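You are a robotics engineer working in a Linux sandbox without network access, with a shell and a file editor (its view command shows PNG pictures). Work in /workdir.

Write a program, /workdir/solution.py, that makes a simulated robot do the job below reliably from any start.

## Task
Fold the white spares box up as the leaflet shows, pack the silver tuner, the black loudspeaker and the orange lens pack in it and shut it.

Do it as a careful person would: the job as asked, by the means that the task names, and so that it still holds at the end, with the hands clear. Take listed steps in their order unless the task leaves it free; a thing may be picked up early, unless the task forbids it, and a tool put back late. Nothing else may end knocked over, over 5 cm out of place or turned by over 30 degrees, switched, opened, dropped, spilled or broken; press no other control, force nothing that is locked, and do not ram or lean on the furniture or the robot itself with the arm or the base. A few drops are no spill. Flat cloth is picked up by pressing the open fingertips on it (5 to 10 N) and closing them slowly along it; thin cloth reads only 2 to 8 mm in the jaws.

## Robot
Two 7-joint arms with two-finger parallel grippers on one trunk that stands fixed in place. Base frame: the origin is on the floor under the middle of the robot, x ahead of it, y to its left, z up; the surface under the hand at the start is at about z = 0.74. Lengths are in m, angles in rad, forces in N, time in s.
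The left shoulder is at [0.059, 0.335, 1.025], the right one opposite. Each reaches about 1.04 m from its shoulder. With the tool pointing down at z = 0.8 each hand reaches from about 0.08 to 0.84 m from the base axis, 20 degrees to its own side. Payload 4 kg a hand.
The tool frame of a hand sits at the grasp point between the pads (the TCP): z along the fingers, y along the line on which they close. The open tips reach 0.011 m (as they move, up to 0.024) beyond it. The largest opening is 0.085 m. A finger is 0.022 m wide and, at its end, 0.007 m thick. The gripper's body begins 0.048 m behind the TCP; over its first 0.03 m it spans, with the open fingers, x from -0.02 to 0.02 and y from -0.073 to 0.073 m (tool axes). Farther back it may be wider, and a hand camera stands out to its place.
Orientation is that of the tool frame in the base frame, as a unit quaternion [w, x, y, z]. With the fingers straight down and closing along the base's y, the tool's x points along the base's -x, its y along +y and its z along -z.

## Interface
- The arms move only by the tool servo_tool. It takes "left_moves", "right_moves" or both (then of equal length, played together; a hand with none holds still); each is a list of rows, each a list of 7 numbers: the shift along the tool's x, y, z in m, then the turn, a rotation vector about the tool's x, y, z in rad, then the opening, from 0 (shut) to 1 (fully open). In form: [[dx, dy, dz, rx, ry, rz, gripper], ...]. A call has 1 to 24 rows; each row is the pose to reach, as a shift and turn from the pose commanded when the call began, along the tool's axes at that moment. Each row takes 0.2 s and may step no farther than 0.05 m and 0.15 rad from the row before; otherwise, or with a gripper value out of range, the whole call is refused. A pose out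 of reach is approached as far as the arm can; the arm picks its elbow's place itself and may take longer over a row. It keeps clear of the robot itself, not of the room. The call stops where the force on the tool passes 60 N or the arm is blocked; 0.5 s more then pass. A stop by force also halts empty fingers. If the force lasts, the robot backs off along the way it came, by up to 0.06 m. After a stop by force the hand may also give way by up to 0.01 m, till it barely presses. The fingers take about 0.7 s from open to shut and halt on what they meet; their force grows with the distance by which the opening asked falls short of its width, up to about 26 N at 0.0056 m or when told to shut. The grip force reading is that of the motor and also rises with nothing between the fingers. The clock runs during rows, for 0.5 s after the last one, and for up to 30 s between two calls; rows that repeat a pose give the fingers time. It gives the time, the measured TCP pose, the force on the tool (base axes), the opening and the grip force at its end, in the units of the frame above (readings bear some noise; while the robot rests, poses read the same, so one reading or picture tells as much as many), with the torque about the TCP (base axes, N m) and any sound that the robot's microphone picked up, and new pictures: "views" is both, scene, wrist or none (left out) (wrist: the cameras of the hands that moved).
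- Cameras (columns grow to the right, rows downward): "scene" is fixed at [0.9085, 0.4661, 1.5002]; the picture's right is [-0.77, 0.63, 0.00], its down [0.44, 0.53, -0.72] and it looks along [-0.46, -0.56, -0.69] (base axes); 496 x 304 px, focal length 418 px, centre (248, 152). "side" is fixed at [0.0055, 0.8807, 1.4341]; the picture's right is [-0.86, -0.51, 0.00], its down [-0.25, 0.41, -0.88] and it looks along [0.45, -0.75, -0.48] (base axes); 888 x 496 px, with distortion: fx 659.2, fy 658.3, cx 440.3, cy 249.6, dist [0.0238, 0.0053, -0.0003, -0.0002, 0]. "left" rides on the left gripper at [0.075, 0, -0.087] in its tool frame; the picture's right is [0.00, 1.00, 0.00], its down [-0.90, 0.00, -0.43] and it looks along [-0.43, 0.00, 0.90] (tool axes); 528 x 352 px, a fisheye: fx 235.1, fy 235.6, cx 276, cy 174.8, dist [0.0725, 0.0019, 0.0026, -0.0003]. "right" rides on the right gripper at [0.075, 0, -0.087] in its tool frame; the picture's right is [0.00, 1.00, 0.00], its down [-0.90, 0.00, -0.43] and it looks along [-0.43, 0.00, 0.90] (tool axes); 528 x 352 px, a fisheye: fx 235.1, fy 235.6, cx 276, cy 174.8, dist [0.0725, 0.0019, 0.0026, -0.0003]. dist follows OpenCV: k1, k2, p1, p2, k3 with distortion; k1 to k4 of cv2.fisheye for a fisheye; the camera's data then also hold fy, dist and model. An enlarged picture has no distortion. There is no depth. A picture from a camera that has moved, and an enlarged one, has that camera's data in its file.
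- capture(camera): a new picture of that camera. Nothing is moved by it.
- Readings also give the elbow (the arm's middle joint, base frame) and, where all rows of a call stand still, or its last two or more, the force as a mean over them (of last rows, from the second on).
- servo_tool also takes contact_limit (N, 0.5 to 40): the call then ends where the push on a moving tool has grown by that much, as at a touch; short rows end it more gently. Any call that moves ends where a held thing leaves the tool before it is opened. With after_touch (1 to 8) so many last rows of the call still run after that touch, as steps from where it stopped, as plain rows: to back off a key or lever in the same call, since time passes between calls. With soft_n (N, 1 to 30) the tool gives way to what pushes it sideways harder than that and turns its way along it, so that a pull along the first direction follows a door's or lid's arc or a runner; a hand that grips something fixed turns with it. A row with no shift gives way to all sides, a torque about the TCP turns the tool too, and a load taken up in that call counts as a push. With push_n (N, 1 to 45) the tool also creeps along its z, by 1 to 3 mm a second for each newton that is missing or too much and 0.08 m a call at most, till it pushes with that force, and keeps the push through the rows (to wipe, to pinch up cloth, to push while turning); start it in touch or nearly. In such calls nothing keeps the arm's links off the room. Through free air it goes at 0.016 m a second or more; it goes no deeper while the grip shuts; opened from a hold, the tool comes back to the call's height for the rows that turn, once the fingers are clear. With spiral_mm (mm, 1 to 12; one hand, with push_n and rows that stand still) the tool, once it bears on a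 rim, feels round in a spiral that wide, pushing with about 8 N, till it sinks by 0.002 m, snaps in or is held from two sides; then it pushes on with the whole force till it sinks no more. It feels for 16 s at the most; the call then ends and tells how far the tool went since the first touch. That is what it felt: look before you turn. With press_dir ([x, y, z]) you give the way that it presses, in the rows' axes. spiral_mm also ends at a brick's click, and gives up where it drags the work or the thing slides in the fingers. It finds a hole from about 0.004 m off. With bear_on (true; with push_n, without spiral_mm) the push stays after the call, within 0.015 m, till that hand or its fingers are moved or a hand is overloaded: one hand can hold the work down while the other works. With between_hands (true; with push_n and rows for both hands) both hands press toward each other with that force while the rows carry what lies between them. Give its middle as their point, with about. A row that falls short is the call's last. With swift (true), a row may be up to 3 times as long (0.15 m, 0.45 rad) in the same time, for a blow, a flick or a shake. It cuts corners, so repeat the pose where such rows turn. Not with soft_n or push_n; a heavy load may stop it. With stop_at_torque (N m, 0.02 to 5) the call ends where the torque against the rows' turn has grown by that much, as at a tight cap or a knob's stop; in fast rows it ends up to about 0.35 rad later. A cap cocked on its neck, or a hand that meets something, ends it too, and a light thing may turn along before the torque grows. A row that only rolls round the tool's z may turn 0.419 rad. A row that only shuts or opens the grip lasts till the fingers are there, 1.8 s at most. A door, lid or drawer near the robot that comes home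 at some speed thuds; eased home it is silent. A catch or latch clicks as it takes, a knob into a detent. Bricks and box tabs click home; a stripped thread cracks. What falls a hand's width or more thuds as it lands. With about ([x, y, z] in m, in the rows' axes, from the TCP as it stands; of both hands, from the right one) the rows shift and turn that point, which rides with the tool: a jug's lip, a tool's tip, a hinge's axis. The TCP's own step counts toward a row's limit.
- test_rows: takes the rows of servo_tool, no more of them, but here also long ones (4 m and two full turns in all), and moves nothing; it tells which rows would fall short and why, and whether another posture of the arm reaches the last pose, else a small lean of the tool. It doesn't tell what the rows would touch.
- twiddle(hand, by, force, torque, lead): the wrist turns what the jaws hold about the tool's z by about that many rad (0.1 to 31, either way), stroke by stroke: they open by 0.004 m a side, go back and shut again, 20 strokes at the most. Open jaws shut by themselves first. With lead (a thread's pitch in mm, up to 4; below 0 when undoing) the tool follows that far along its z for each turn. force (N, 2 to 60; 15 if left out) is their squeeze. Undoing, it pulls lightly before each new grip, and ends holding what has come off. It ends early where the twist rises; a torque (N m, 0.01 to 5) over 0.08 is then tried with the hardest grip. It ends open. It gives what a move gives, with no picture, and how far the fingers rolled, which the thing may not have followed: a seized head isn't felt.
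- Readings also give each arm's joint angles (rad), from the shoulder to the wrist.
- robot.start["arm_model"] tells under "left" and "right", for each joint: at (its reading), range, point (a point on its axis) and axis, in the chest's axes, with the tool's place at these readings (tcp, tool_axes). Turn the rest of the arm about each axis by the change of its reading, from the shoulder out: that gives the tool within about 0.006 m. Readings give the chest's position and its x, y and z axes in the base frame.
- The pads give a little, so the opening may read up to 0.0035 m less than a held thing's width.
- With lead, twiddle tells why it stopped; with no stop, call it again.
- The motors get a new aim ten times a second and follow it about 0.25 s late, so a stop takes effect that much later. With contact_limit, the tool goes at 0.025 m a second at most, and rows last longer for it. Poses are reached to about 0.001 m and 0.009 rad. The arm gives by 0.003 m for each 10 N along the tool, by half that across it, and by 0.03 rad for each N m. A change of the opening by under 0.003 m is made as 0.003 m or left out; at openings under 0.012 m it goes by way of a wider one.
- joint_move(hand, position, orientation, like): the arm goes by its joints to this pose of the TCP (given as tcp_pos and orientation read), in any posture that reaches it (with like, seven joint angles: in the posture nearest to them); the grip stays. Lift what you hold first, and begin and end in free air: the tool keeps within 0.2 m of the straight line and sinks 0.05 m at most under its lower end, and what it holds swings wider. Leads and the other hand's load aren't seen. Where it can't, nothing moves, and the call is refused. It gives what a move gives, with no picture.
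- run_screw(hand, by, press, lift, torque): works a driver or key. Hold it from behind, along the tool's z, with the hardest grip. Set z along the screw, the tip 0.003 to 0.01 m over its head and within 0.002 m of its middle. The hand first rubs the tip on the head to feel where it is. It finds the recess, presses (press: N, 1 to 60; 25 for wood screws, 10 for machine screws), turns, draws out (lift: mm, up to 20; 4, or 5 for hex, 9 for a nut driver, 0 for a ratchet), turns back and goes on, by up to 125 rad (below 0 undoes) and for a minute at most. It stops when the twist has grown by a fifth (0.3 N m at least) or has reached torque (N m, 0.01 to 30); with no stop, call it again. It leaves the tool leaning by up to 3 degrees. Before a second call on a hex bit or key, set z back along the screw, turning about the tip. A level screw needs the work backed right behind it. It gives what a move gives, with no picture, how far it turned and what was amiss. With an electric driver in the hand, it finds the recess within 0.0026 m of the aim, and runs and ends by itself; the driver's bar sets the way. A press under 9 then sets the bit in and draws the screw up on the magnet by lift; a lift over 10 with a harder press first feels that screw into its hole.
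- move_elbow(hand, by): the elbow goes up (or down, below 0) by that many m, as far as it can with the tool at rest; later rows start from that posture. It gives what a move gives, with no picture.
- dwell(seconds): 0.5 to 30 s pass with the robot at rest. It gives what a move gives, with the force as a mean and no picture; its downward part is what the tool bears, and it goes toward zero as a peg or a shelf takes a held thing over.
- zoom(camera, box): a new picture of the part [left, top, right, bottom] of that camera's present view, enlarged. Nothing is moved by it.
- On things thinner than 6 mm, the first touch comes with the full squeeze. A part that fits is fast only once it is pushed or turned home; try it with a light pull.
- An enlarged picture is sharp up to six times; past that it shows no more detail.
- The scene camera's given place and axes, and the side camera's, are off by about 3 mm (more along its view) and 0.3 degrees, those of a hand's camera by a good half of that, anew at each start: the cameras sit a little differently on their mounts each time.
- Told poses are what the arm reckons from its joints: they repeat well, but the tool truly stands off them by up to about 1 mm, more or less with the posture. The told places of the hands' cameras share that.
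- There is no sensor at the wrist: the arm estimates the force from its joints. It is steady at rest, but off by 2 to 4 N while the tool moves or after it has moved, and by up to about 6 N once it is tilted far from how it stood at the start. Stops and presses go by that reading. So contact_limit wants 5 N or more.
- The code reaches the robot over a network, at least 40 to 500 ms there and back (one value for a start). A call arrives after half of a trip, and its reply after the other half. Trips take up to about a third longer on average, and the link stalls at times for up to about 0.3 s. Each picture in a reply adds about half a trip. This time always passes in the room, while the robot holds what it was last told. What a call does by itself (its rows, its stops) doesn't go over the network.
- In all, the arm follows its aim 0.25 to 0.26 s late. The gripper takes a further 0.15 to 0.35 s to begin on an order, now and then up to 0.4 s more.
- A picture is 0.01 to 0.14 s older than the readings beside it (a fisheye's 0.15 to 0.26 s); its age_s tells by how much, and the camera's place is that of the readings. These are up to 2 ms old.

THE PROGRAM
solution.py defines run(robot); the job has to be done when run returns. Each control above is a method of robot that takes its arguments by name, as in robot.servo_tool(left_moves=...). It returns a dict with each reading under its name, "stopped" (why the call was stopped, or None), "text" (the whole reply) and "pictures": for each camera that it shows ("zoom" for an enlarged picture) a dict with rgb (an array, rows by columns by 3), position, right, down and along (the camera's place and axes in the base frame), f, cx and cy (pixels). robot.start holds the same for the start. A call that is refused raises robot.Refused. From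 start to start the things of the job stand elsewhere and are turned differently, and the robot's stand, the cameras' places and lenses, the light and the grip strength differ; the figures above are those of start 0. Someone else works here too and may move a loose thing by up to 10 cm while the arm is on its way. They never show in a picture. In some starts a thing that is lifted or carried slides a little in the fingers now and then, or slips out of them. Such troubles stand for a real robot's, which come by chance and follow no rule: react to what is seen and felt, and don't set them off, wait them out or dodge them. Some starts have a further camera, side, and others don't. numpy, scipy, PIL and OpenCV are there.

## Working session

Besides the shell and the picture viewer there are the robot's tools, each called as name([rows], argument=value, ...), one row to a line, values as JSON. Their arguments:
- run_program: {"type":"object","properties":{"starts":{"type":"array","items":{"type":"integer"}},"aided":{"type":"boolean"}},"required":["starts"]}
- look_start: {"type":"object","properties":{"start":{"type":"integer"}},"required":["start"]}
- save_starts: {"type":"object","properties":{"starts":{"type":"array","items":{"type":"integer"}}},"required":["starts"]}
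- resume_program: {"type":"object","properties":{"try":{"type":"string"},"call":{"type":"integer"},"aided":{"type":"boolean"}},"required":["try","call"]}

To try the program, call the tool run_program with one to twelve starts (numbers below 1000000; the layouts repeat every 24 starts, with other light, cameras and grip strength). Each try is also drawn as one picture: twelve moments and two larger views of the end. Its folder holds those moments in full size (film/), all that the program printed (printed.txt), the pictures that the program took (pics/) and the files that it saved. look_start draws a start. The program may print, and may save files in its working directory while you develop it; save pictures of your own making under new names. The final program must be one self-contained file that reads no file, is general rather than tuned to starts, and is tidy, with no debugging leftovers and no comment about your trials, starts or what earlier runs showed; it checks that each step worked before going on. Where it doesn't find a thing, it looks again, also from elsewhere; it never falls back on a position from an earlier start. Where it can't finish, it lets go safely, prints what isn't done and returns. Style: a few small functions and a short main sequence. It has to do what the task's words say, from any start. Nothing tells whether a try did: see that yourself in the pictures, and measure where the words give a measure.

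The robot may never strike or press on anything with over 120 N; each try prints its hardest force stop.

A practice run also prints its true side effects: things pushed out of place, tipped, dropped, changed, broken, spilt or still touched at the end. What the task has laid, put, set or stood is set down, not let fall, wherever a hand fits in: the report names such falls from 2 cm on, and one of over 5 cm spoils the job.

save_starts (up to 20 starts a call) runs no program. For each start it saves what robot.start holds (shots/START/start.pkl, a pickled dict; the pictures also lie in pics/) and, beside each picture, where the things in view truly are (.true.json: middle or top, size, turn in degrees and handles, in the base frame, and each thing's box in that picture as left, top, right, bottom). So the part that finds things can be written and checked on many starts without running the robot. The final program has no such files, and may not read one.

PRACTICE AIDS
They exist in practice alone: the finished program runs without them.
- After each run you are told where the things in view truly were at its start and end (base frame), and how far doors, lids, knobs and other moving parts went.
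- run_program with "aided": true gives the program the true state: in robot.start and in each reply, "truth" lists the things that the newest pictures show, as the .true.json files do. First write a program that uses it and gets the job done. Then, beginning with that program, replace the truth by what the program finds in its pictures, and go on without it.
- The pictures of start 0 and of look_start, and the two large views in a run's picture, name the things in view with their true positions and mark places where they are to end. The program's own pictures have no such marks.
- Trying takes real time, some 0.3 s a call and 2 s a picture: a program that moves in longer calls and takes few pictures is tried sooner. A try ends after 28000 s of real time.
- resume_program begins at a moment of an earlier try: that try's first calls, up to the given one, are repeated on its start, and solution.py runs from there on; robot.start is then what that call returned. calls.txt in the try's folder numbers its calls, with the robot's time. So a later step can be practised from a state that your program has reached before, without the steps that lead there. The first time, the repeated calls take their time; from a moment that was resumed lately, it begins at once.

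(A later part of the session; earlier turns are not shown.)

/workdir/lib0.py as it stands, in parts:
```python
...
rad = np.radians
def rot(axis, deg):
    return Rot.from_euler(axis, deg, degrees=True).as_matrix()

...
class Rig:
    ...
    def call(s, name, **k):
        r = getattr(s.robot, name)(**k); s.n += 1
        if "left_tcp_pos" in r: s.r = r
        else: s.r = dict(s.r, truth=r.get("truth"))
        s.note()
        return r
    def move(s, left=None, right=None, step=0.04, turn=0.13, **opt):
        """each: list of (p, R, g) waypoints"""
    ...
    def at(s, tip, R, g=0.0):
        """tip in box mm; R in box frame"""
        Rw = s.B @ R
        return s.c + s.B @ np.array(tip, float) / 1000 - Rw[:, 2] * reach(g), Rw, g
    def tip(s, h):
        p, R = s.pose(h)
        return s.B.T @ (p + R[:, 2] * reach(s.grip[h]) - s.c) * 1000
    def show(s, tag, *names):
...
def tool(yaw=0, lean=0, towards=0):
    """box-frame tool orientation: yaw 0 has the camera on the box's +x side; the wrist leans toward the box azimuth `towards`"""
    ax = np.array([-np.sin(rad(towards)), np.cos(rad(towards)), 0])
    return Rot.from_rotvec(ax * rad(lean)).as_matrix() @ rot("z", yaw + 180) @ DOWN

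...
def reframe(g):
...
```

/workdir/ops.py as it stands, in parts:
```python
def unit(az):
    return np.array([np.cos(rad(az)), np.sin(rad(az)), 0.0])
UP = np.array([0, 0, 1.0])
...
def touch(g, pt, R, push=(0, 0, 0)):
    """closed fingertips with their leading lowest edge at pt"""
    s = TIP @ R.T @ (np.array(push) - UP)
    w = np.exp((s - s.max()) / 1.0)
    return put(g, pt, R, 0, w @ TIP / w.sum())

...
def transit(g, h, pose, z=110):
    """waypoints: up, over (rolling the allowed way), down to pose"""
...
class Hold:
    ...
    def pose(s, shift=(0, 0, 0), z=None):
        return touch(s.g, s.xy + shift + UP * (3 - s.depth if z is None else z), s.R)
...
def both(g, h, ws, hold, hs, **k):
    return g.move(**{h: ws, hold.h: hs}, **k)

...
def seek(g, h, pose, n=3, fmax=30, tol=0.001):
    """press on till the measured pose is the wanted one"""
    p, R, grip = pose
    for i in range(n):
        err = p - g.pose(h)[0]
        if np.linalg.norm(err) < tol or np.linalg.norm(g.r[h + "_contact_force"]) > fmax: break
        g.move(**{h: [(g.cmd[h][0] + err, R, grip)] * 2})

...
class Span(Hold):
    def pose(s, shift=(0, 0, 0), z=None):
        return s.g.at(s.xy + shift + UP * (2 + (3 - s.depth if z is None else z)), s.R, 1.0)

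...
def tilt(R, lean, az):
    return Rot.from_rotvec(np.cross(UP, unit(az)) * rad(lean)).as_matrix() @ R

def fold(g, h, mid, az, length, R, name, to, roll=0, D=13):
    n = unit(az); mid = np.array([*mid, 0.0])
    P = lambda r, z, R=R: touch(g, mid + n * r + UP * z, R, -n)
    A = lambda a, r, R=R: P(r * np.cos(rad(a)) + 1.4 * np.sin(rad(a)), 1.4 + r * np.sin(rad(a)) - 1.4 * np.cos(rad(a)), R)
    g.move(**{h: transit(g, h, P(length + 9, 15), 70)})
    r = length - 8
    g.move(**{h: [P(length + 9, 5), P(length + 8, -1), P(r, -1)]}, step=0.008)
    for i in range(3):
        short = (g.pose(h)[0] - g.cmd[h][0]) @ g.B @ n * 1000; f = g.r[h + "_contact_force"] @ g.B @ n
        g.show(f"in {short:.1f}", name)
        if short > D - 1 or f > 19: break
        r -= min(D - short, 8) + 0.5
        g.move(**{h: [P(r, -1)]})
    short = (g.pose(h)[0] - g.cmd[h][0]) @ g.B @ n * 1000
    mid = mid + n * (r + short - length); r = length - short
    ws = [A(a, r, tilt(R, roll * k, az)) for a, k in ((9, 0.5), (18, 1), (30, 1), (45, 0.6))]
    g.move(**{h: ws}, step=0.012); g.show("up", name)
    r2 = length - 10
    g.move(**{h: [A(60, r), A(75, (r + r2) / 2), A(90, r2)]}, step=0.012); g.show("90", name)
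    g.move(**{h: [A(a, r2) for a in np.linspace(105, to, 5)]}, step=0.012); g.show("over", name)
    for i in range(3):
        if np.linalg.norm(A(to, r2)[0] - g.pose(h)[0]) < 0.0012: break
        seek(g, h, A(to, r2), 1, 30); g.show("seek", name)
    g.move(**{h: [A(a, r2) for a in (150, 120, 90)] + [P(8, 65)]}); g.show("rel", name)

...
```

```bash
cd /workdir
python3 - <<'E'
s=open('ops.py').read()
a=s.index('def fold(g')
s=s[:a]+'''def fold(g, h, hold, mid, az, length, R, name, to, D=13):
    n = unit(az); mid = np.array([*mid, 0.0])
    P = lambda r, z: touch(g, mid + n * r + UP * z, R, -n)
    A = lambda a, r: P(r * np.cos(rad(a)) + 1.4 * np.sin(rad(a)), 1.4 + r * np.sin(rad(a)) - 1.4 * np.cos(rad(a)))
    g.move(**{h: transit(g, h, P(length + 9, 15), 70)})
    r = length - 9; c = 3; at0 = g.tip(hold.h) @ n
    g.move(**{h: [P(length + 9, 5), P(length + 8, -1)]})
    for i in range(4):
        both(g, h, [P(r, -1)], hold, [hold.pose(n * c)], step=0.008)
        short = (g.pose(h)[0] - g.cmd[h][0]) @ g.B @ n * 1000; f = g.r[h + "_contact_force"] @ g.B @ n
        g.show(f"in {short:.1f} c{c:.0f}", name)
        if short > D - 1.5 or f > 19 or i == 3: break
        c += at0 - g.tip(hold.h) @ n + 0.5 * (D - short)
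        r -= min(D - short, 8)
    mid = mid + n * (r + short - length); r = length - short
    g.move(**{h: [A(a, r) for a in (12, 25, 40, 55)]}, step=0.012); g.show("up", name)
    both(g, h, [A(45, length + 8), P(length + 8, 8)], hold, [hold.pose()], step=0.02); g.show("rel", name)
    mid = mid + n * (g.tip(hold.h) @ n - at0) * 0
    r2 = length - 10
    g.move(**{h: [P(length + 5, 2), P(length - 5, 3), P(length - 9, 9), P(length - 16, 16), A(50, r2), A(70, r2), A(90, r2)]}, step=0.012); g.show("90", name)
    g.move(**{h: [A(a, r2) for a in np.linspace(105, to, 5)]}, step=0.012); g.show("over", name)
    for i in range(3):
        if np.linalg.norm(A(to, r2)[0] - g.pose(h)[0]) < 0.0012: break
        seek(g, h, A(to, r2), 1, 30); g.show("seek", name)
    g.move(**{h: [A(a, r2) for a in (150, 120, 90)] + [P(8, 65)]}); g.show("rel", name)

def pinch(g, h, yaw=0, tip=0, shift=(0, 0, 0), w=0, z=20):
    T = rot("x", tip); o = np.array([0, -83.0, 0])
    return g.at(o + T @ (np.array([0, -78.5, z]) - o) + shift, T @ tool(yaw), w)

def raise_back(g, h, top=88):
    R = tool(-270); n = unit(90)
    P = lambda r, a, lean, dz=0: touch(g, [0, 81.5 + r * np.cos(rad(a)), r * np.sin(rad(a)) + dz], tilt(R, lean, 90), -n * 3)
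    g.move(**{h: transit(g, h, P(262, 5, 50), 70)})
    g.move(left=[pinch(g, "left", tip=11)] * 2, turn=0.06); g.show("tipped")
    g.move(**{h: [P(215, 6, 50)]}); g.show("under")
    g.move(left=[pinch(g, "left")] * 2, turn=0.06); g.show("level")
    for a, r, lean in ((15, 212, 50), (30, 208, 50), (50, 200, 45), (70, 190, 35), (top, 190, 25)):
        g.move(**{h: [P(r, a - 8, lean), P(r, a, lean)]}, step=0.02); g.show(f"arc{a}")
    g.move(**{h: [P(190, 70, 35), P(200, 50, 45), P(215, 30, 50), P(280, 25, 45)]}, step=0.03); g.show("rel")
'''
open('ops.py','w').write(s)
E
cat > e.py <<'E'
def run(robot):
    g = Rig(robot); reframe(g)
    raise_back(g, "right")
    g.move(right=transit(g, "right", g.at([0, 380, 150], tool(-270, 10, 90)), 150))
    g.move(left=[pinch(g, "left", w=0.4)] * 3 + [pinch(g, "left", w=0.4, z=70)])
    R = tool(0, 30, -90)
    Q = lambda r, a, dz=0: touch(g, [0, 81.5 + r * np.cos(rad(a)), r * np.sin(rad(a)) + 3 + dz], R)
    g.move(left=[Q(100, 100), Q(100, 80), Q(100, 55)]); g.show("free")
    g.move(left=[Q(100, a) for a in (40, 30, 20, 10, 0)] + [Q(100, 0, -20)] * 2, step=0.015); g.show("flat")
    g.call("capture", camera="side"); g.call("capture", camera="scene")
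    g.move(left=[Q(100, a) for a in (0, 10, 20, 30, 40, 55)], step=0.015); g.show("free")
    g.call("capture", camera="side")
E
cat lib0.py ops.py e.py > solution.py
```

```text
(no output)
```

resume_program(try="039_start0", call=93, aided=true)

```text
start 0: the program ran to its end; ended at 203 s after 18 calls; force stops 0; side effects: none; picture: runs/045_start0/film.png
truly, at the start (base frame, m): white spares box middle [0.559, -0.215, 0.741], turned -179.0 degrees; silver tuner middle [0.513, 0.183, 0.748], turned 106.0 degrees; white spares box inside top [0.559, -0.217, 0.743], turned -179.0 degrees; black loudspeaker middle [0.691, 0.078, 0.749], turned -34.0 degrees; orange lens pack middle [0.531, 0.071, 0.75], turned 28.0 degrees; white spares box right back ear middle [0.45, -0.323, 0.741], turned to 0.0 degrees (shut 90.0, open 0.0); white spares box right side middle [0.448, -0.217, 0.741], turned to 0.0 degrees (shut 90.0, open 0.0); white spares box back wall middle [0.561, -0.321, 0.741], turned to -0.0 degrees (shut 90.0, open 0.0); white spares box right lid wing middle [0.462, -0.428, 0.741], turned to 0.0 degrees (shut 90.0, open 0.0); black panel frame middle [0.516, 0.365, 0.744], turned -90.0 degrees; white spares box lid middle [0.563, -0.422, 0.741], turned to 0.0 degrees (shut 90.0, open 0.0); white spares box right front ear middle [0.446, -0.11, 0.741], turned to -0.0 degrees (shut 90.0, open 0.0); white spares box front wall middle [0.557, -0.109, 0.741], turned to -0.0 degrees (shut 90.0, open 0.0); white spares box left back ear middle [0.672, -0.319, 0.741], turned to 0.0 degrees (shut 90.0, open 0.0); white spares box left side middle [0.67, -0.213, 0.741], turned to 0.0 degrees (shut 90.0, open 0.0); small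 diffuser middle [0.696, 0.355, 0.761], turned -90.0 degrees
truly, at the end (base frame, m): white spares box middle [0.531, -0.109, 0.741], turned -178.0 degrees; silver tuner middle [0.513, 0.183, 0.748], turned 106.0 degrees; white spares box inside top [0.531, -0.111, 0.743], turned -178.0 degrees; black loudspeaker middle [0.691, 0.078, 0.749], turned -34.0 degrees; orange lens pack middle [0.531, 0.071, 0.75], turned 28.0 degrees; white spares box lid middle [0.54, -0.309, 0.781], turned to 16.0 degrees (shut 90.0, open 0.0); white spares box back wall middle [0.536, -0.215, 0.745], turned to 8.9 degrees (shut 90.0, open 0.0); white spares box right back ear middle [0.475, -0.191, 0.766], turned to 86.8 degrees (shut 90.0, open 0.0); white spares box left back ear middle [0.593, -0.186, 0.766], turned to 88.2 degrees (shut 90.0, open 0.0); white spares box lid flap middle [0.543, -0.396, 0.822], turned to 0.0 degrees (shut 90.0, open 0.0); white spares box right lid wing middle [0.439, -0.316, 0.783], turned to 0.2 degrees (shut 90.0, open 0.0); white spares box left lid wing middle [0.64, -0.307, 0.783], turned to 0.2 degrees (shut 90.0, open 0.0); white spares box right side middle [0.445, -0.113, 0.766], turned to 90.0 degrees (shut 90.0, open 0.0); white spares box left side middle [0.617, -0.105, 0.766], turned to 90.0 degrees (shut 90.0, open 0.0); white spares box wall top middle [0.528, -0.031, 0.791], turned to 87.3 degrees (shut 90.0, open 0.0); white spares box inner wall middle [0.528, -0.035, 0.767], turned to 91.9 degrees (shut 90.0, open 0.0)
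truly, parts that move: white spares box right back ear turns from 90 (shut) to 0 (open) degrees: 0 at the start, 0 to 87.2 on the way, 86.8 at the end; white spares box right side turns from 90 (shut) to 0 (open) degrees: 0 at the start, 0 to 90 on the way, 90 at the end; white spares box back wall turns from 90 (shut) to 0 (open) degrees: -0 at the start, -1.7 to 12.6 on the way, 8.9 at the end; white spares box right lid wing turns from 90 (shut) to 0 (open) degrees: 0 at the start, 0 to 0.2 on the way, 0.2 at the end; white spares box lid turns from 90 (shut) to 0 (open) degrees: 0 at the start, -0.6 to 58.5 on the way, 16 at the end; white spares box right front ear turns from 90 (shut) to 0 (open) degrees: -0 at the start, -0 to -0 on the way, -0 at the end; white spares box front wall turns from 90 (shut) to 0 (open) degrees: -0 at the start, -0 to 90.5 on the way, 89.4 at the end; white spares box left back ear turns from 90 (shut) to 0 (open) degrees: 0 at the start, 0 to 88.6 on the way, 88.2 at the end
[2] 178s tipped: L[0.6, -82.5, 20.8] F[0, 1, -2] R[-1.1, 350.4, 13.9] F[-1, -1, -1] box[1, -3, 17] y-178 t11 WT=88 IW=92 FW=90 LS=90 RS=90 LBE=89 RBE=87 BW=-2 
[3] 179s under: L[0.6, -82.4, 20.7] F[0, 1, -2] R[-0.5, 303.1, 14.2] F[-1, 1, 0] box[1, -3, 17] y-178 t11 
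[4] 180s level: L[0.3, -78.4, 20.8] F[0, 0, -1] R[-0.9, 303.0, 14.0] F[-1, 1, 1] box[0, -1, 2] y-178 t1 L=5 
[5] 182s arc15: L[0.3, -78.1, 21.1] F[0, 0, -1] R[-0.5, 293.7, 46.0] F[-1, 0, -1] box[0, -1, 4] y-178 t1 L=8 
[6] 183s arc30: L[0.3, -78.5, 21.0] F[0, 0, -1] R[-0.9, 268.9, 95.5] F[-1, 2, -1] box[0, -1, 4] y-178 t1 L=14 LF=2 
[7] 184s arc50: L[0.5, -78.1, 20.4] F[-1, 0, -1] R[-0.5, 217.9, 145.1] F[-1, 1, 1] box[0, -1, 3] y-178 t1 L=25 LF=-0 
[8] 186s arc70: L[0.4, -77.9, 20.6] F[0, 0, -1] R[0.5, 155.7, 171.4] F[-1, 1, -1] box[0, 0, 3] y-178 t1 L=52 
[9] 187s arc88: L[0.2, -78.1, 20.7] F[0, 0, -1] R[0.6, 98.3, 184.3] F[-2, 2, 0] box[0, 0, 4] y-178 t1 L=58 
[10] 190s rel: L[0.3, -78.3, 20.6] F[0, 0, -1] R[0.0, 343.8, 110.9] F[-2, 1, 0] box[0, -1, 2] y-178 t0 L=23 BW=13 
[13] 197s free: L[0.2, 145.3, 88.9] F[-1, 0, -2] R[-1.1, 380.5, 150.4] F[-1, -1, 0] box[0, -1, 1] y-178 t0 
[14] 200s flat: L[-0.8, 189.0, 3.2] F[4, -7, 18] R[-0.7, 380.1, 150.7] F[-2, -1, 0] box[-1, 9, 44] y-178 t23 L=13 BW=11 
[17] 203s free: L[0.6, 144.5, 89.3] F[-2, 1, -2] R[-1.1, 380.4, 150.3] F[-2, -1, 0] box[0, 1, 1] y-178 t0 L=16 BW=9
```

```bash
cd /workdir; echo ------; cat lib0.py
```

```text
------
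import numpy as np, cv2, json, re
from scipy.spatial.transform import Rotation as Rot
HANDS = ("left", "right")
rad = np.radians

def rot(axis, deg):
    return Rot.from_euler(axis, deg, degrees=True).as_matrix()

DOWN = np.diag([-1.0, 1, -1])

def reach(g):
    return np.sqrt(0.05715**2 - (0.0425 * g - 0.0049)**2) - 0.0326

class Rig:
    def __init__(s, robot):
        s.robot = robot; s.r = robot.start; s.cmd = {}; s.grip = {}; s.n = 0
        s.T = {}; s.said = {}; s.strict = True
        for h in HANDS:
            s.cmd[h] = s.pose(h); s.grip[h] = min(1.0, s.r[h + "_gripper_width"] / 0.085)
            if s.grip[h] < 0.03: s.grip[h] = 0.0
        s.note()
    def pose(s, h):
        q = s.r[h + "_orientation"]
        return np.array(s.r[h + "_tcp_pos"]), Rot.from_quat([q[1], q[2], q[3], q[0]]).as_matrix()
    def note(s):
        s.fresh = set()
        for t in s.r.get("truth") or []:
            n = t["name"].replace("white spares box", "").strip() or "box"
            s.T[n] = t; s.fresh.add(n)
    def call(s, name, **k):
        r = getattr(s.robot, name)(**k); s.n += 1
        if "left_tcp_pos" in r: s.r = r
        else: s.r = dict(s.r, truth=r.get("truth"))
        s.note()
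        return r
    def move(s, left=None, right=None, step=0.04, turn=0.13, **opt):
        """each: list of (p, R, g) waypoints"""
        ways = {h: w for h, w in (("left", left), ("right", right)) if w}
        rows = {h: [] for h in ways}
        last = {h: (*s.cmd[h], s.grip[h]) for h in ways}
        for i in range(max(map(len, ways.values()))):
            nxt = {h: w[min(i, len(w) - 1)] for h, w in ways.items()}
            w = {h: Rot.from_matrix(last[h][1].T @ nxt[h][1]).as_rotvec() for h in ways}
            n = max(int(max(np.linalg.norm(nxt[h][0] - last[h][0]) / step, np.linalg.norm(w[h]) / turn)) + 1 for h in ways)
            for h in ways:
                for k in range(1, n + 1):
                    rows[h].append((last[h][0] + (nxt[h][0] - last[h][0]) * k / n, last[h][1] @ Rot.from_rotvec(w[h] * k / n).as_matrix(), nxt[h][2]))
            last = nxt
        N = len(next(iter(rows.values())))
        i = again = 0
        while i < N:
            j = min(N, i + 24)
            for h in ways:
                for k in range(i, j):
                    if Rot.from_matrix(s.cmd[h][1].T @ rows[h][k][1]).magnitude() > 2.0: j = k; break
            a = {}
            for h in ways:
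                p0, R0 = s.cmd[h]
                a[h + "_moves"] = [[*map(float, R0.T @ (p - p0)), *map(float, Rot.from_matrix(R0.T @ R).as_rotvec()), float(g)] for p, R, g in rows[h][i:j]]
            r = s.call("servo_tool", **a, **opt)
            for h in ways:
                s.cmd[h] = rows[h][j - 1][:2]; s.grip[h] = rows[h][j - 1][2]
                if r["stopped"] or "push_n" in opt or "out of reach" in r["text"]: s.cmd[h] = s.pose(h)
            if r["stopped"] and "left the tool" in r["stopped"] and again < 4:
                again += 1; print("   > slip")
                k = int(re.search(r"stopped in row (\d+)", r["text"]).group(1))
                for h in HANDS:
                    if h not in ways:
                        ways[h] = 1; rows[h] = [(*s.cmd[h], s.grip[h])] * N
                    s.cmd[h] = s.pose(h)
                i += k - 1
                continue
            if r["stopped"] or "out of reach" in r["text"]:
                for h in HANDS: s.cmd[h] = s.pose(h)
                if "out of reach" in r["text"] and s.strict: raise RuntimeError([l for l in r["text"].split("\n") if "out of reach" in l])
                break
            i = j
        for l in r["text"].split("\n"):
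            if not l.startswith(("time", "left_", "right_", "chest", "left joints", "right joints")) and l.strip(): print("   >", l.split("; the commanded")[0][:200])
        return r
    def frame(s, c, yaw):
        s.c = np.array([c[0], c[1], 0.74]); s.B = rot("z", yaw)
    def at(s, tip, R, g=0.0):
        """tip in box mm; R in box frame"""
        Rw = s.B @ R
        return s.c + s.B @ np.array(tip, float) / 1000 - Rw[:, 2] * reach(g), Rw, g
    def tip(s, h):
        p, R = s.pose(h)
        return s.B.T @ (p + R[:, 2] * reach(s.grip[h]) - s.c) * 1000
    def show(s, tag, *names):
        b = s.T.get("box")
        out = f"[{s.n}] {s.r['time']:.0f}s {tag}: "
        for h in HANDS:
            out += f"{h[0].upper()}{np.round(s.tip(h), 1).tolist()} F{np.round(s.B.T @ s.r[h + '_contact_force'], 0).astype(int).tolist()} "
        if b:
            d = s.B.T @ (np.array(b["centre"]) - s.c) * 1000
            out += f"box{np.round(d).astype(int).tolist()} y{b['yaw']:.0f} t{b['tilt']} "
        for n, t in s.T.items():
            if "now" in t and n in s.fresh and (abs(t["now"] - s.said.get(n, 0)) > 1.5 or n in names):
                s.said[n] = t["now"]
                out += f"{''.join(w[0] for w in n.split()).upper()}={t['now']:.0f} "
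        print(out)

def tool(yaw=0, lean=0, towards=0):
    """box-frame tool orientation: yaw 0 has the camera on the box's +x side; the wrist leans toward the box azimuth `towards`"""
    ax = np.array([-np.sin(rad(towards)), np.cos(rad(towards)), 0])
    return Rot.from_rotvec(ax * rad(lean)).as_matrix() @ rot("z", yaw + 180) @ DOWN

def project(c, P):
    d = np.asarray(P, float) - c["position"]
    x, y, z = d @ c["right"], d @ c["down"], d @ c["along"]
    if c.get("model") == "fisheye":
        r = np.hypot(x, y) + 1e-12; t = np.arctan2(r, z); k = c["dist"]
        s = t * (1 + k[0] * t**2 + k[1] * t**4 + k[2] * t**6 + k[3] * t**8) / r
        u, v = x * s, y * s
    else:
        u, v = x / z, y / z
    return np.stack([c["cx"] + c["f"] * u, c["cy"] + c.get("fy", c["f"]) * v], -1)

CAMS = {"scene": None}
def peek(g, cam, pt, size):
    if cam in HANDS:
        p, R = g.pose(cam)
        c = dict(position=p + R @ [0.075, 0, -0.087], right=R[:, 1], down=R @ [-0.903, 0, -0.43], along=R @ [-0.43, 0, 0.903], f=235.1, cx=276, cy=175, model="fisheye", dist=[0.0725, 0.0019, 0.0026, -0.0003]); W, H = 528, 352
    elif cam in g.robot.start.get("pictures", {}):
        c = g.robot.start["pictures"][cam]; H, W = c["rgb"].shape[:2]
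    else:
        c = g.robot.capture(camera=cam)["pictures"][cam]; H, W = c["rgb"].shape[:2]
        g.robot.start.setdefault("pictures", {})[cam] = c
    P = g.c + g.B @ np.array(pt, float) / 1000
    u, v = project(c, P); w = size / 2000 * c["f"] / np.linalg.norm(P - c["position"]); h = w * H / W
    try:
        g.call("zoom", camera=cam, box=[int(max(0, u - w)), int(max(0, v - h)), int(min(W, u + w)), int(min(H, v + h))])
    except Exception as e:
        print("peek", cam, str(e)[:80])

PIV = {"box": (0, 0), "right side": (86.5, 0), "left side": (-86.5, 0), "front wall": (0, -81.5), "back wall": (0, 81.5)}
def reframe(g):
    A, Bq = [], []
    for n, p in PIV.items():
        if n in g.fresh:
            A.append(np.array(p) / 1000); Bq.append(g.T[n].get("pivot", g.T[n]["centre"])[:2])
    A, Bq = np.array(A), np.array(Bq)
    a, b = A - A.mean(0), Bq - Bq.mean(0)
    yaw = np.arctan2((a[:, 0] * b[:, 1] - a[:, 1] * b[:, 0]).sum(), (a * b).sum()) if len(A) > 2 else rad(g.T["box"]["yaw"])
    R = rot("z", np.degrees(yaw))[:2, :2]
    g.frame(Bq.mean(0) - R @ A.mean(0), np.degrees(yaw))

def put(g, pt, R, grip, off):
    """pose that has the tool point `off` (mm from the middle of the tips) at box point pt"""
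    return g.at(np.array(pt, float) - R @ np.array(off, float), R, grip)
```

```bash
cd /workdir; cat ops.py; echo -----; cat e.py; ls; ls runs | tail -5; ls tools
```

```text
def unit(az):
    return np.array([np.cos(rad(az)), np.sin(rad(az)), 0.0])
UP = np.array([0, 0, 1.0])
OTHER = {"left": "right", "right": "left"}
TIP = np.array([[x, y, 0.0] for x in (-11, 11) for y in (-7, 7)])

def touch(g, pt, R, push=(0, 0, 0)):
    """closed fingertips with their leading lowest edge at pt"""
    s = TIP @ R.T @ (np.array(push) - UP)
    w = np.exp((s - s.max()) / 1.0)
    return put(g, pt, R, 0, w @ TIP / w.sum())

def yaw_of(g, h):
    """unwrapped box-frame yaw of the camera side"""
    x = g.B.T @ g.cmd[h][1]
    z = -x[:, 2]; ax = np.cross(UP, z); n = np.linalg.norm(ax)
    U = Rot.from_rotvec(ax / max(n, 1e-9) * np.arcsin(min(n, 1))).as_matrix().T @ x
    a = np.degrees(np.arctan2(U[1, 0], U[0, 0]))
    return wrap(h, a)

def wrap(h, a):
    return (a + 35) % 360 - 35 if h == "left" else (a - 35) % 360 + 35 - 360

def transit(g, h, pose, z=110):
    """waypoints: up, over (rolling the allowed way), down to pose"""
    p0, R0 = g.cmd[h]; p1, R1, grip = pose
    top = 0.74 + z / 1000 + 0.024
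    a = np.array([p0[0], p0[1], max(p0[2], top)]); b = np.array([p1[0], p1[1], max(p1[2], top)])
    y0 = yaw_of(g, h); g.cmd[h] = (p1, R1); y1 = yaw_of(g, h); g.cmd[h] = (p0, R0)
    S0, S1 = R0 @ (g.B @ tool(y0)).T, R1 @ (g.B @ tool(y1)).T
    w0, w1 = Rot.from_matrix(S0).as_rotvec(), Rot.from_matrix(S1).as_rotvec()
    out = [(a, R0, g.grip[h])]
    for t in (0.25, 0.5, 0.75, 1):
        out.append((a + (b - a) * t, Rot.from_rotvec(w0 + (w1 - w0) * t).as_matrix() @ g.B @ tool(y0 + (y1 - y0) * t), grip))
    return out + [pose]

def park(g, h):
    s = 1 if h == "left" else -1
    return g.at([0, -s * 260, 150], tool(yaw_of(g, h)))

class Hold:
    def __init__(s, g, h, xy, towards, yaw, lean=40, depth=20):
        s.g, s.h, s.xy, s.R, s.depth = g, h, np.array([*xy, 0.0]), tool(yaw, lean, towards), depth
    def pose(s, shift=(0, 0, 0), z=None):
        return touch(s.g, s.xy + shift + UP * (3 - s.depth if z is None else z), s.R)
    def press(s):
        s.g.move(**{s.h: [s.pose(z=4), s.pose(), s.pose()]}, step=0.02)

def both(g, h, ws, hold, hs, **k):
    return g.move(**{h: ws, hold.h: hs}, **k)

def lift_edge(g, h, hold, mid, az, length, R, name, over=9, top=36):
    """mid: point on the hinge line; az: outward direction"""
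    n = unit(az); mid = np.array([*mid, 0.0])
    P = lambda r, z: touch(g, mid + n * r + UP * z, R, -n)
    g.move(**{h: [P(length + 8, 6), P(length + 7, -2)]}, step=0.01); g.show("low", name)
    c = hold.pose(n * over * 0.8)
    both(g, h, [P(length - over, -3), P(length - over, -3)], hold, [c, c], step=0.008); g.show("in", name)
    r = length - over
    ws = [P(r * np.cos(rad(a)), r * np.sin(rad(a))) for a in np.linspace(0, top, 5)[1:]]
    g.move(**{h: ws}, step=0.006); g.show("up", name)
    both(g, h, [P(length + 8, r * np.sin(rad(top)) - 4)], hold, [hold.pose()], step=0.01); g.show("rel", name)

def fold_over(g, h, hold, mid, az, length, R, name, to, r=39):
    n = unit(az); mid = np.array([*mid, 0.0])
    P = lambda r, z: touch(g, mid + n * r + UP * z, R, -n)
    ws = [P(length + 7, 0.5), P(length - 3, 0.5), P(length - 6, 6), P(length - 10, 13), P(length - 18, 19)]
    g.move(**{h: ws}, step=0.008); g.show("p2", name); reframe(g)
    arc = [P(r * np.cos(rad(a)) + 1.5 * np.sin(rad(a)), 1.4 + r * np.sin(rad(a)) - 1.5 * np.cos(rad(a))) for a in np.linspace(50, to, 7)]
    g.move(**{h: arc + arc[-1:]}, step=0.012); g.show("over", name)
    for i in range(7):
        if np.linalg.norm(arc[-1][0] - g.pose(h)[0]) < 0.0012: break
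        seek(g, h, arc[-1], 1, 35); g.show("seek", name)
    g.move(**{h: arc[::-1][:6] + [P(40, 60)]}); g.show("rel", name)

def seek(g, h, pose, n=3, fmax=30, tol=0.001):
    """press on till the measured pose is the wanted one"""
    p, R, grip = pose
    for i in range(n):
        err = p - g.pose(h)[0]
        if np.linalg.norm(err) < tol or np.linalg.norm(g.r[h + "_contact_force"]) > fmax: break
        g.move(**{h: [(g.cmd[h][0] + err, R, grip)] * 2})

def crush(g, h, mid, az, R, name, to=147, r=36, fmax=24, start=60):
    n = unit(az); mid = np.array([*mid, 0.0])
    P = lambda a: touch(g, mid + n * (r * np.cos(rad(a)) + 1.5 * np.sin(rad(a))) + UP * (1.4 + r * np.sin(rad(a)) - 1.5 * np.cos(rad(a))), R, -n)
    arc = [P(a) for a in np.linspace(start, to, 7)]
    g.move(**{h: arc + arc[-1:]}, step=0.02); g.show("over", name)
    for i in range(4):
        seek(g, h, arc[-1], 1, fmax); g.show("seek", name)
    g.move(**{h: arc[::-1][:6] + [(arc[1][0] + UP * 0.04, arc[1][1], 0)]}); g.show("rel", name)


def ear(g, h, sx, sy, R, name, to=165, r=42, z=9):
    """closed fingertips sweep the ear round its hinge"""
    body = (np.vstack([TIP, [[x, y, -15] for x in (-7, 7) for y in (-15, 15)]]) @ R.T)
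    ws = []
    for a in [-75, -40] + list(np.linspace(0, to, 10)):
        d = np.array([-sx * np.sin(rad(a)), sy * np.cos(rad(a)), 0]); n = np.array([-sx * np.cos(rad(a)), -sy * np.sin(rad(a)), 0])
        xh = 90
        k = np.exp((body @ n) / 2); lead = k @ body / k.sum()
        pt = np.array([sx * xh, sy * 78.3, 0]) + d * r - n * 1.5 - lead * [1, 1, 0]
        ws.append(g.at(pt + UP * (z - body[:4, 2].min()), R))
    g.move(**{h: transit(g, h, ws[0], 85)})
    g.move(**{h: ws[1:7]}, step=0.02); g.show("ear", name)
    g.move(**{h: ws[7:] + ws[-1:]}, step=0.02); g.show("ear", name)
    back = ws[:-6:-1]
    g.move(**{h: back + [(back[-1][0] + UP * 0.07, *back[-1][1:])]}); g.show("rel", name)

def chain(phi, th, r):
    """point on the inner wall's outer face (y, z)"""
    d = lambda a: np.array([-np.cos(rad(a)), np.sin(rad(a))])
    return np.array([-81.5, 1.4]) + 49 * d(phi) + 6.9 * d(phi + th / 2) + r * d(phi + th) + 1.5 * d(phi + th - 90)

def jaw(g, yz, lean, w, u, yaw=0, x=0):
    """the +y finger's tip (u mm from its pad) at yz"""
    R = rot("x", lean) @ tool(yaw, 0, 0); ax = np.array([0, np.cos(rad(lean)), np.sin(rad(lean))])
    return g.at(np.array([x, *yz]) - ax * (w / 2 + u), R, max(w, 0) / 85)

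def roll_front(g, h, yaw=0, r=40):
    R = tool(90)
    P = lambda p: touch(g, [0, *p], R, (0, 1, 0))
    g.move(**{h: transit(g, h, P((-194, 15)), 60)})
    g.move(**{h: [P((-192, 6)), P((-190, -1.5)), P((-173.5, -2)), P((-173.5, -2))]}, step=0.008); g.show("in")
    g.move(**{h: [P((-172.5, 14)), P((-168, 26)), P((-160, 36)), P((-150, 40)), P((-143, 40))]}, step=0.006); g.show("up")
    g.move(**{h: [P((-170, 25)), P((-195, 25))]}); g.show("rel")
    J = lambda p, w=52: jaw(g, p, 35, w, 5, yaw)
    g.move(**{h: [J((-192, 12), 0)]})
    g.move(**{h: [J((-174, 12), 0), J((-166, 36), 0), J((-153, 58), 20), J((-130, 73))]}, step=0.01); g.show("lift")
    ws = [J(chain(90 * t, 70 * t, r - 4)) for t in (0.55, 0.65, 0.75, 0.85)]
    g.move(**{h: ws + ws[-1:]}, step=0.015); g.show("raise")
    path = [(-75 + r * np.sin(rad(d)) + 1.4 * np.cos(rad(d)), 51.5 - r * np.cos(rad(d)) + 1.4 * np.sin(rad(d)), lean) for d, r, lean in ((135, 36, 35), (110, 36, 30), (90, 37, 24), (70, 38, 16), (55, 39, 10), (42, 41, 5), (32, 43, 2))]
    for y, z, lean in path + [(-51, 8, 0), (-60, 8, -2), (-68, 8, -4), (-73, 8, -5)]:
        w = (y + 83.2 + max(lean / 20, -lean * 0.6)) / np.cos(rad(lean))
        pose = jaw(g, (y, z), lean, w, 0, yaw)
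        g.move(**{h: [pose, pose]}, step=0.005); g.show(f"roll{y:.0f} w{w:.0f}/{g.r[h + '_gripper_width'] * 1000:.1f} {g.r[h + '_grip_force']}", "wall top", "inner wall")

def free(g, *hs):
    for h in hs:
        p, R = g.cmd[h]
        g.move(**{h: [(p + UP * 0.035, R, g.grip[h])] * 2}); g.cmd[h] = g.pose(h)

class Span(Hold):
    def pose(s, shift=(0, 0, 0), z=None):
        return s.g.at(s.xy + shift + UP * (2 + (3 - s.depth if z is None else z)), s.R, 1.0)

def pad(g, pt, R, n, w):
    """half-open jaws with the lowest pad corner of the finger that stands toward n at pt"""
    side = np.sign(R[:, 1] @ n)
    c = np.array([[x, side * w / 2, 0] for x in (-11, 11)]); z = (c @ R.T)[:, 2]
    k = np.exp(-(z - z.min()))
    return put(g, pt, R, w / 85, k @ c / k.sum())

def tilt(R, lean, az):
    return Rot.from_rotvec(np.cross(UP, unit(az)) * rad(lean)).as_matrix() @ R

def fold(g, h, hold, mid, az, length, R, name, to, D=13):
    n = unit(az); mid = np.array([*mid, 0.0])
    P = lambda r, z: touch(g, mid + n * r + UP * z, R, -n)
    A = lambda a, r: P(r * np.cos(rad(a)) + 1.4 * np.sin(rad(a)), 1.4 + r * np.sin(rad(a)) - 1.4 * np.cos(rad(a)))
    g.move(**{h: transit(g, h, P(length + 9, 15), 70)})
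    r = length - 9; c = 3; at0 = g.tip(hold.h) @ n
    g.move(**{h: [P(length + 9, 5), P(length + 8, -1)]})
    for i in range(4):
        both(g, h, [P(r, -1)], hold, [hold.pose(n * c)], step=0.008)
        short = (g.pose(h)[0] - g.cmd[h][0]) @ g.B @ n * 1000; f = g.r[h + "_contact_force"] @ g.B @ n
        g.show(f"in {short:.1f} c{c:.0f}", name)
        if short > D - 1.5 or f > 19 or i == 3: break
        c += at0 - g.tip(hold.h) @ n + 0.5 * (D - short)
        r -= min(D - short, 8)
    mid = mid + n * (r + short - length); r = length - short
    g.move(**{h: [A(a, r) for a in (12, 25, 40, 55)]}, step=0.012); g.show("up", name)
    both(g, h, [A(45, length + 8), P(length + 8, 8)], hold, [hold.pose()], step=0.02); g.show("rel", name)
    mid = mid + n * (g.tip(hold.h) @ n - at0) * 0
    r2 = length - 10
    g.move(**{h: [P(length + 5, 2), P(length - 5, 3), P(length - 9, 9), P(length - 16, 16), A(50, r2), A(70, r2), A(90, r2)]}, step=0.012); g.show("90", name)
    g.move(**{h: [A(a, r2) for a in np.linspace(105, to, 5)]}, step=0.012); g.show("over", name)
    for i in range(3):
        if np.linalg.norm(A(to, r2)[0] - g.pose(h)[0]) < 0.0012: break
        seek(g, h, A(to, r2), 1, 30); g.show("seek", name)
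    g.move(**{h: [A(a, r2) for a in (150, 120, 90)] + [P(8, 65)]}); g.show("rel", name)

def pinch(g, h, yaw=0, tip=0, shift=(0, 0, 0), w=0, z=20):
    T = rot("x", tip); o = np.array([0, -83.0, 0])
    return g.at(o + T @ (np.array([0, -78.5, z]) - o) + shift, T @ tool(yaw), w)

def raise_back(g, h, top=88):
    R = tool(-270); n = unit(90)
    P = lambda r, a, lean, dz=0: touch(g, [0, 81.5 + r * np.cos(rad(a)), r * np.sin(rad(a)) + dz], tilt(R, lean, 90), -n * 3)
    g.move(**{h: transit(g, h, P(262, 5, 50), 70)})
    g.move(left=[pinch(g, "left", tip=11)] * 2, turn=0.06); g.show("tipped")
    g.move(**{h: [P(215, 6, 50)]}); g.show("under")
    g.move(left=[pinch(g, "left")] * 2, turn=0.06); g.show("level")
    for a, r, lean in ((15, 212, 50), (30, 208, 50), (50, 200, 45), (70, 190, 35), (top, 190, 25)):
        g.move(**{h: [P(r, a - 8, lean), P(r, a, lean)]}, step=0.02); g.show(f"arc{a}")
    g.move(**{h: [P(190, 70, 35), P(200, 50, 45), P(215, 30, 50), P(280, 25, 45)]}, step=0.03); g.show("rel")
-----
def run(robot):
    g = Rig(robot); reframe(g)
    raise_back(g, "right")
    g.move(right=transit(g, "right", g.at([0, 380, 150], tool(-270, 10, 90)), 150))
    g.move(left=[pinch(g, "left", w=0.4)] * 3 + [pinch(g, "left", w=0.4, z=70)])
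    R = tool(0, 30, -90)
    Q = lambda r, a, dz=0: touch(g, [0, 81.5 + r * np.cos(rad(a)), r * np.sin(rad(a)) + 3 + dz], R)
    g.move(left=[Q(100, 100), Q(100, 80), Q(100, 55)]); g.show("free")
    g.move(left=[Q(100, a) for a in (40, 30, 20, 10, 0)] + [Q(100, 0, -20)] * 2, step=0.015); g.show("flat")
    g.call("capture", camera="side"); g.call("capture", camera="scene")
    g.move(left=[Q(100, a) for a in (0, 10, 20, 30, 40, 55)], step=0.015); g.show("free")
    g.call("capture", camera="side")
e.py
lib0.py
ops.py
pics
runs
shots
solution.py
start0
tools
view
041_start0
042_start0
043_start0
044_start0
045_start0
cam.py
lay.py
mont.py
pr.sh
zz.py
```

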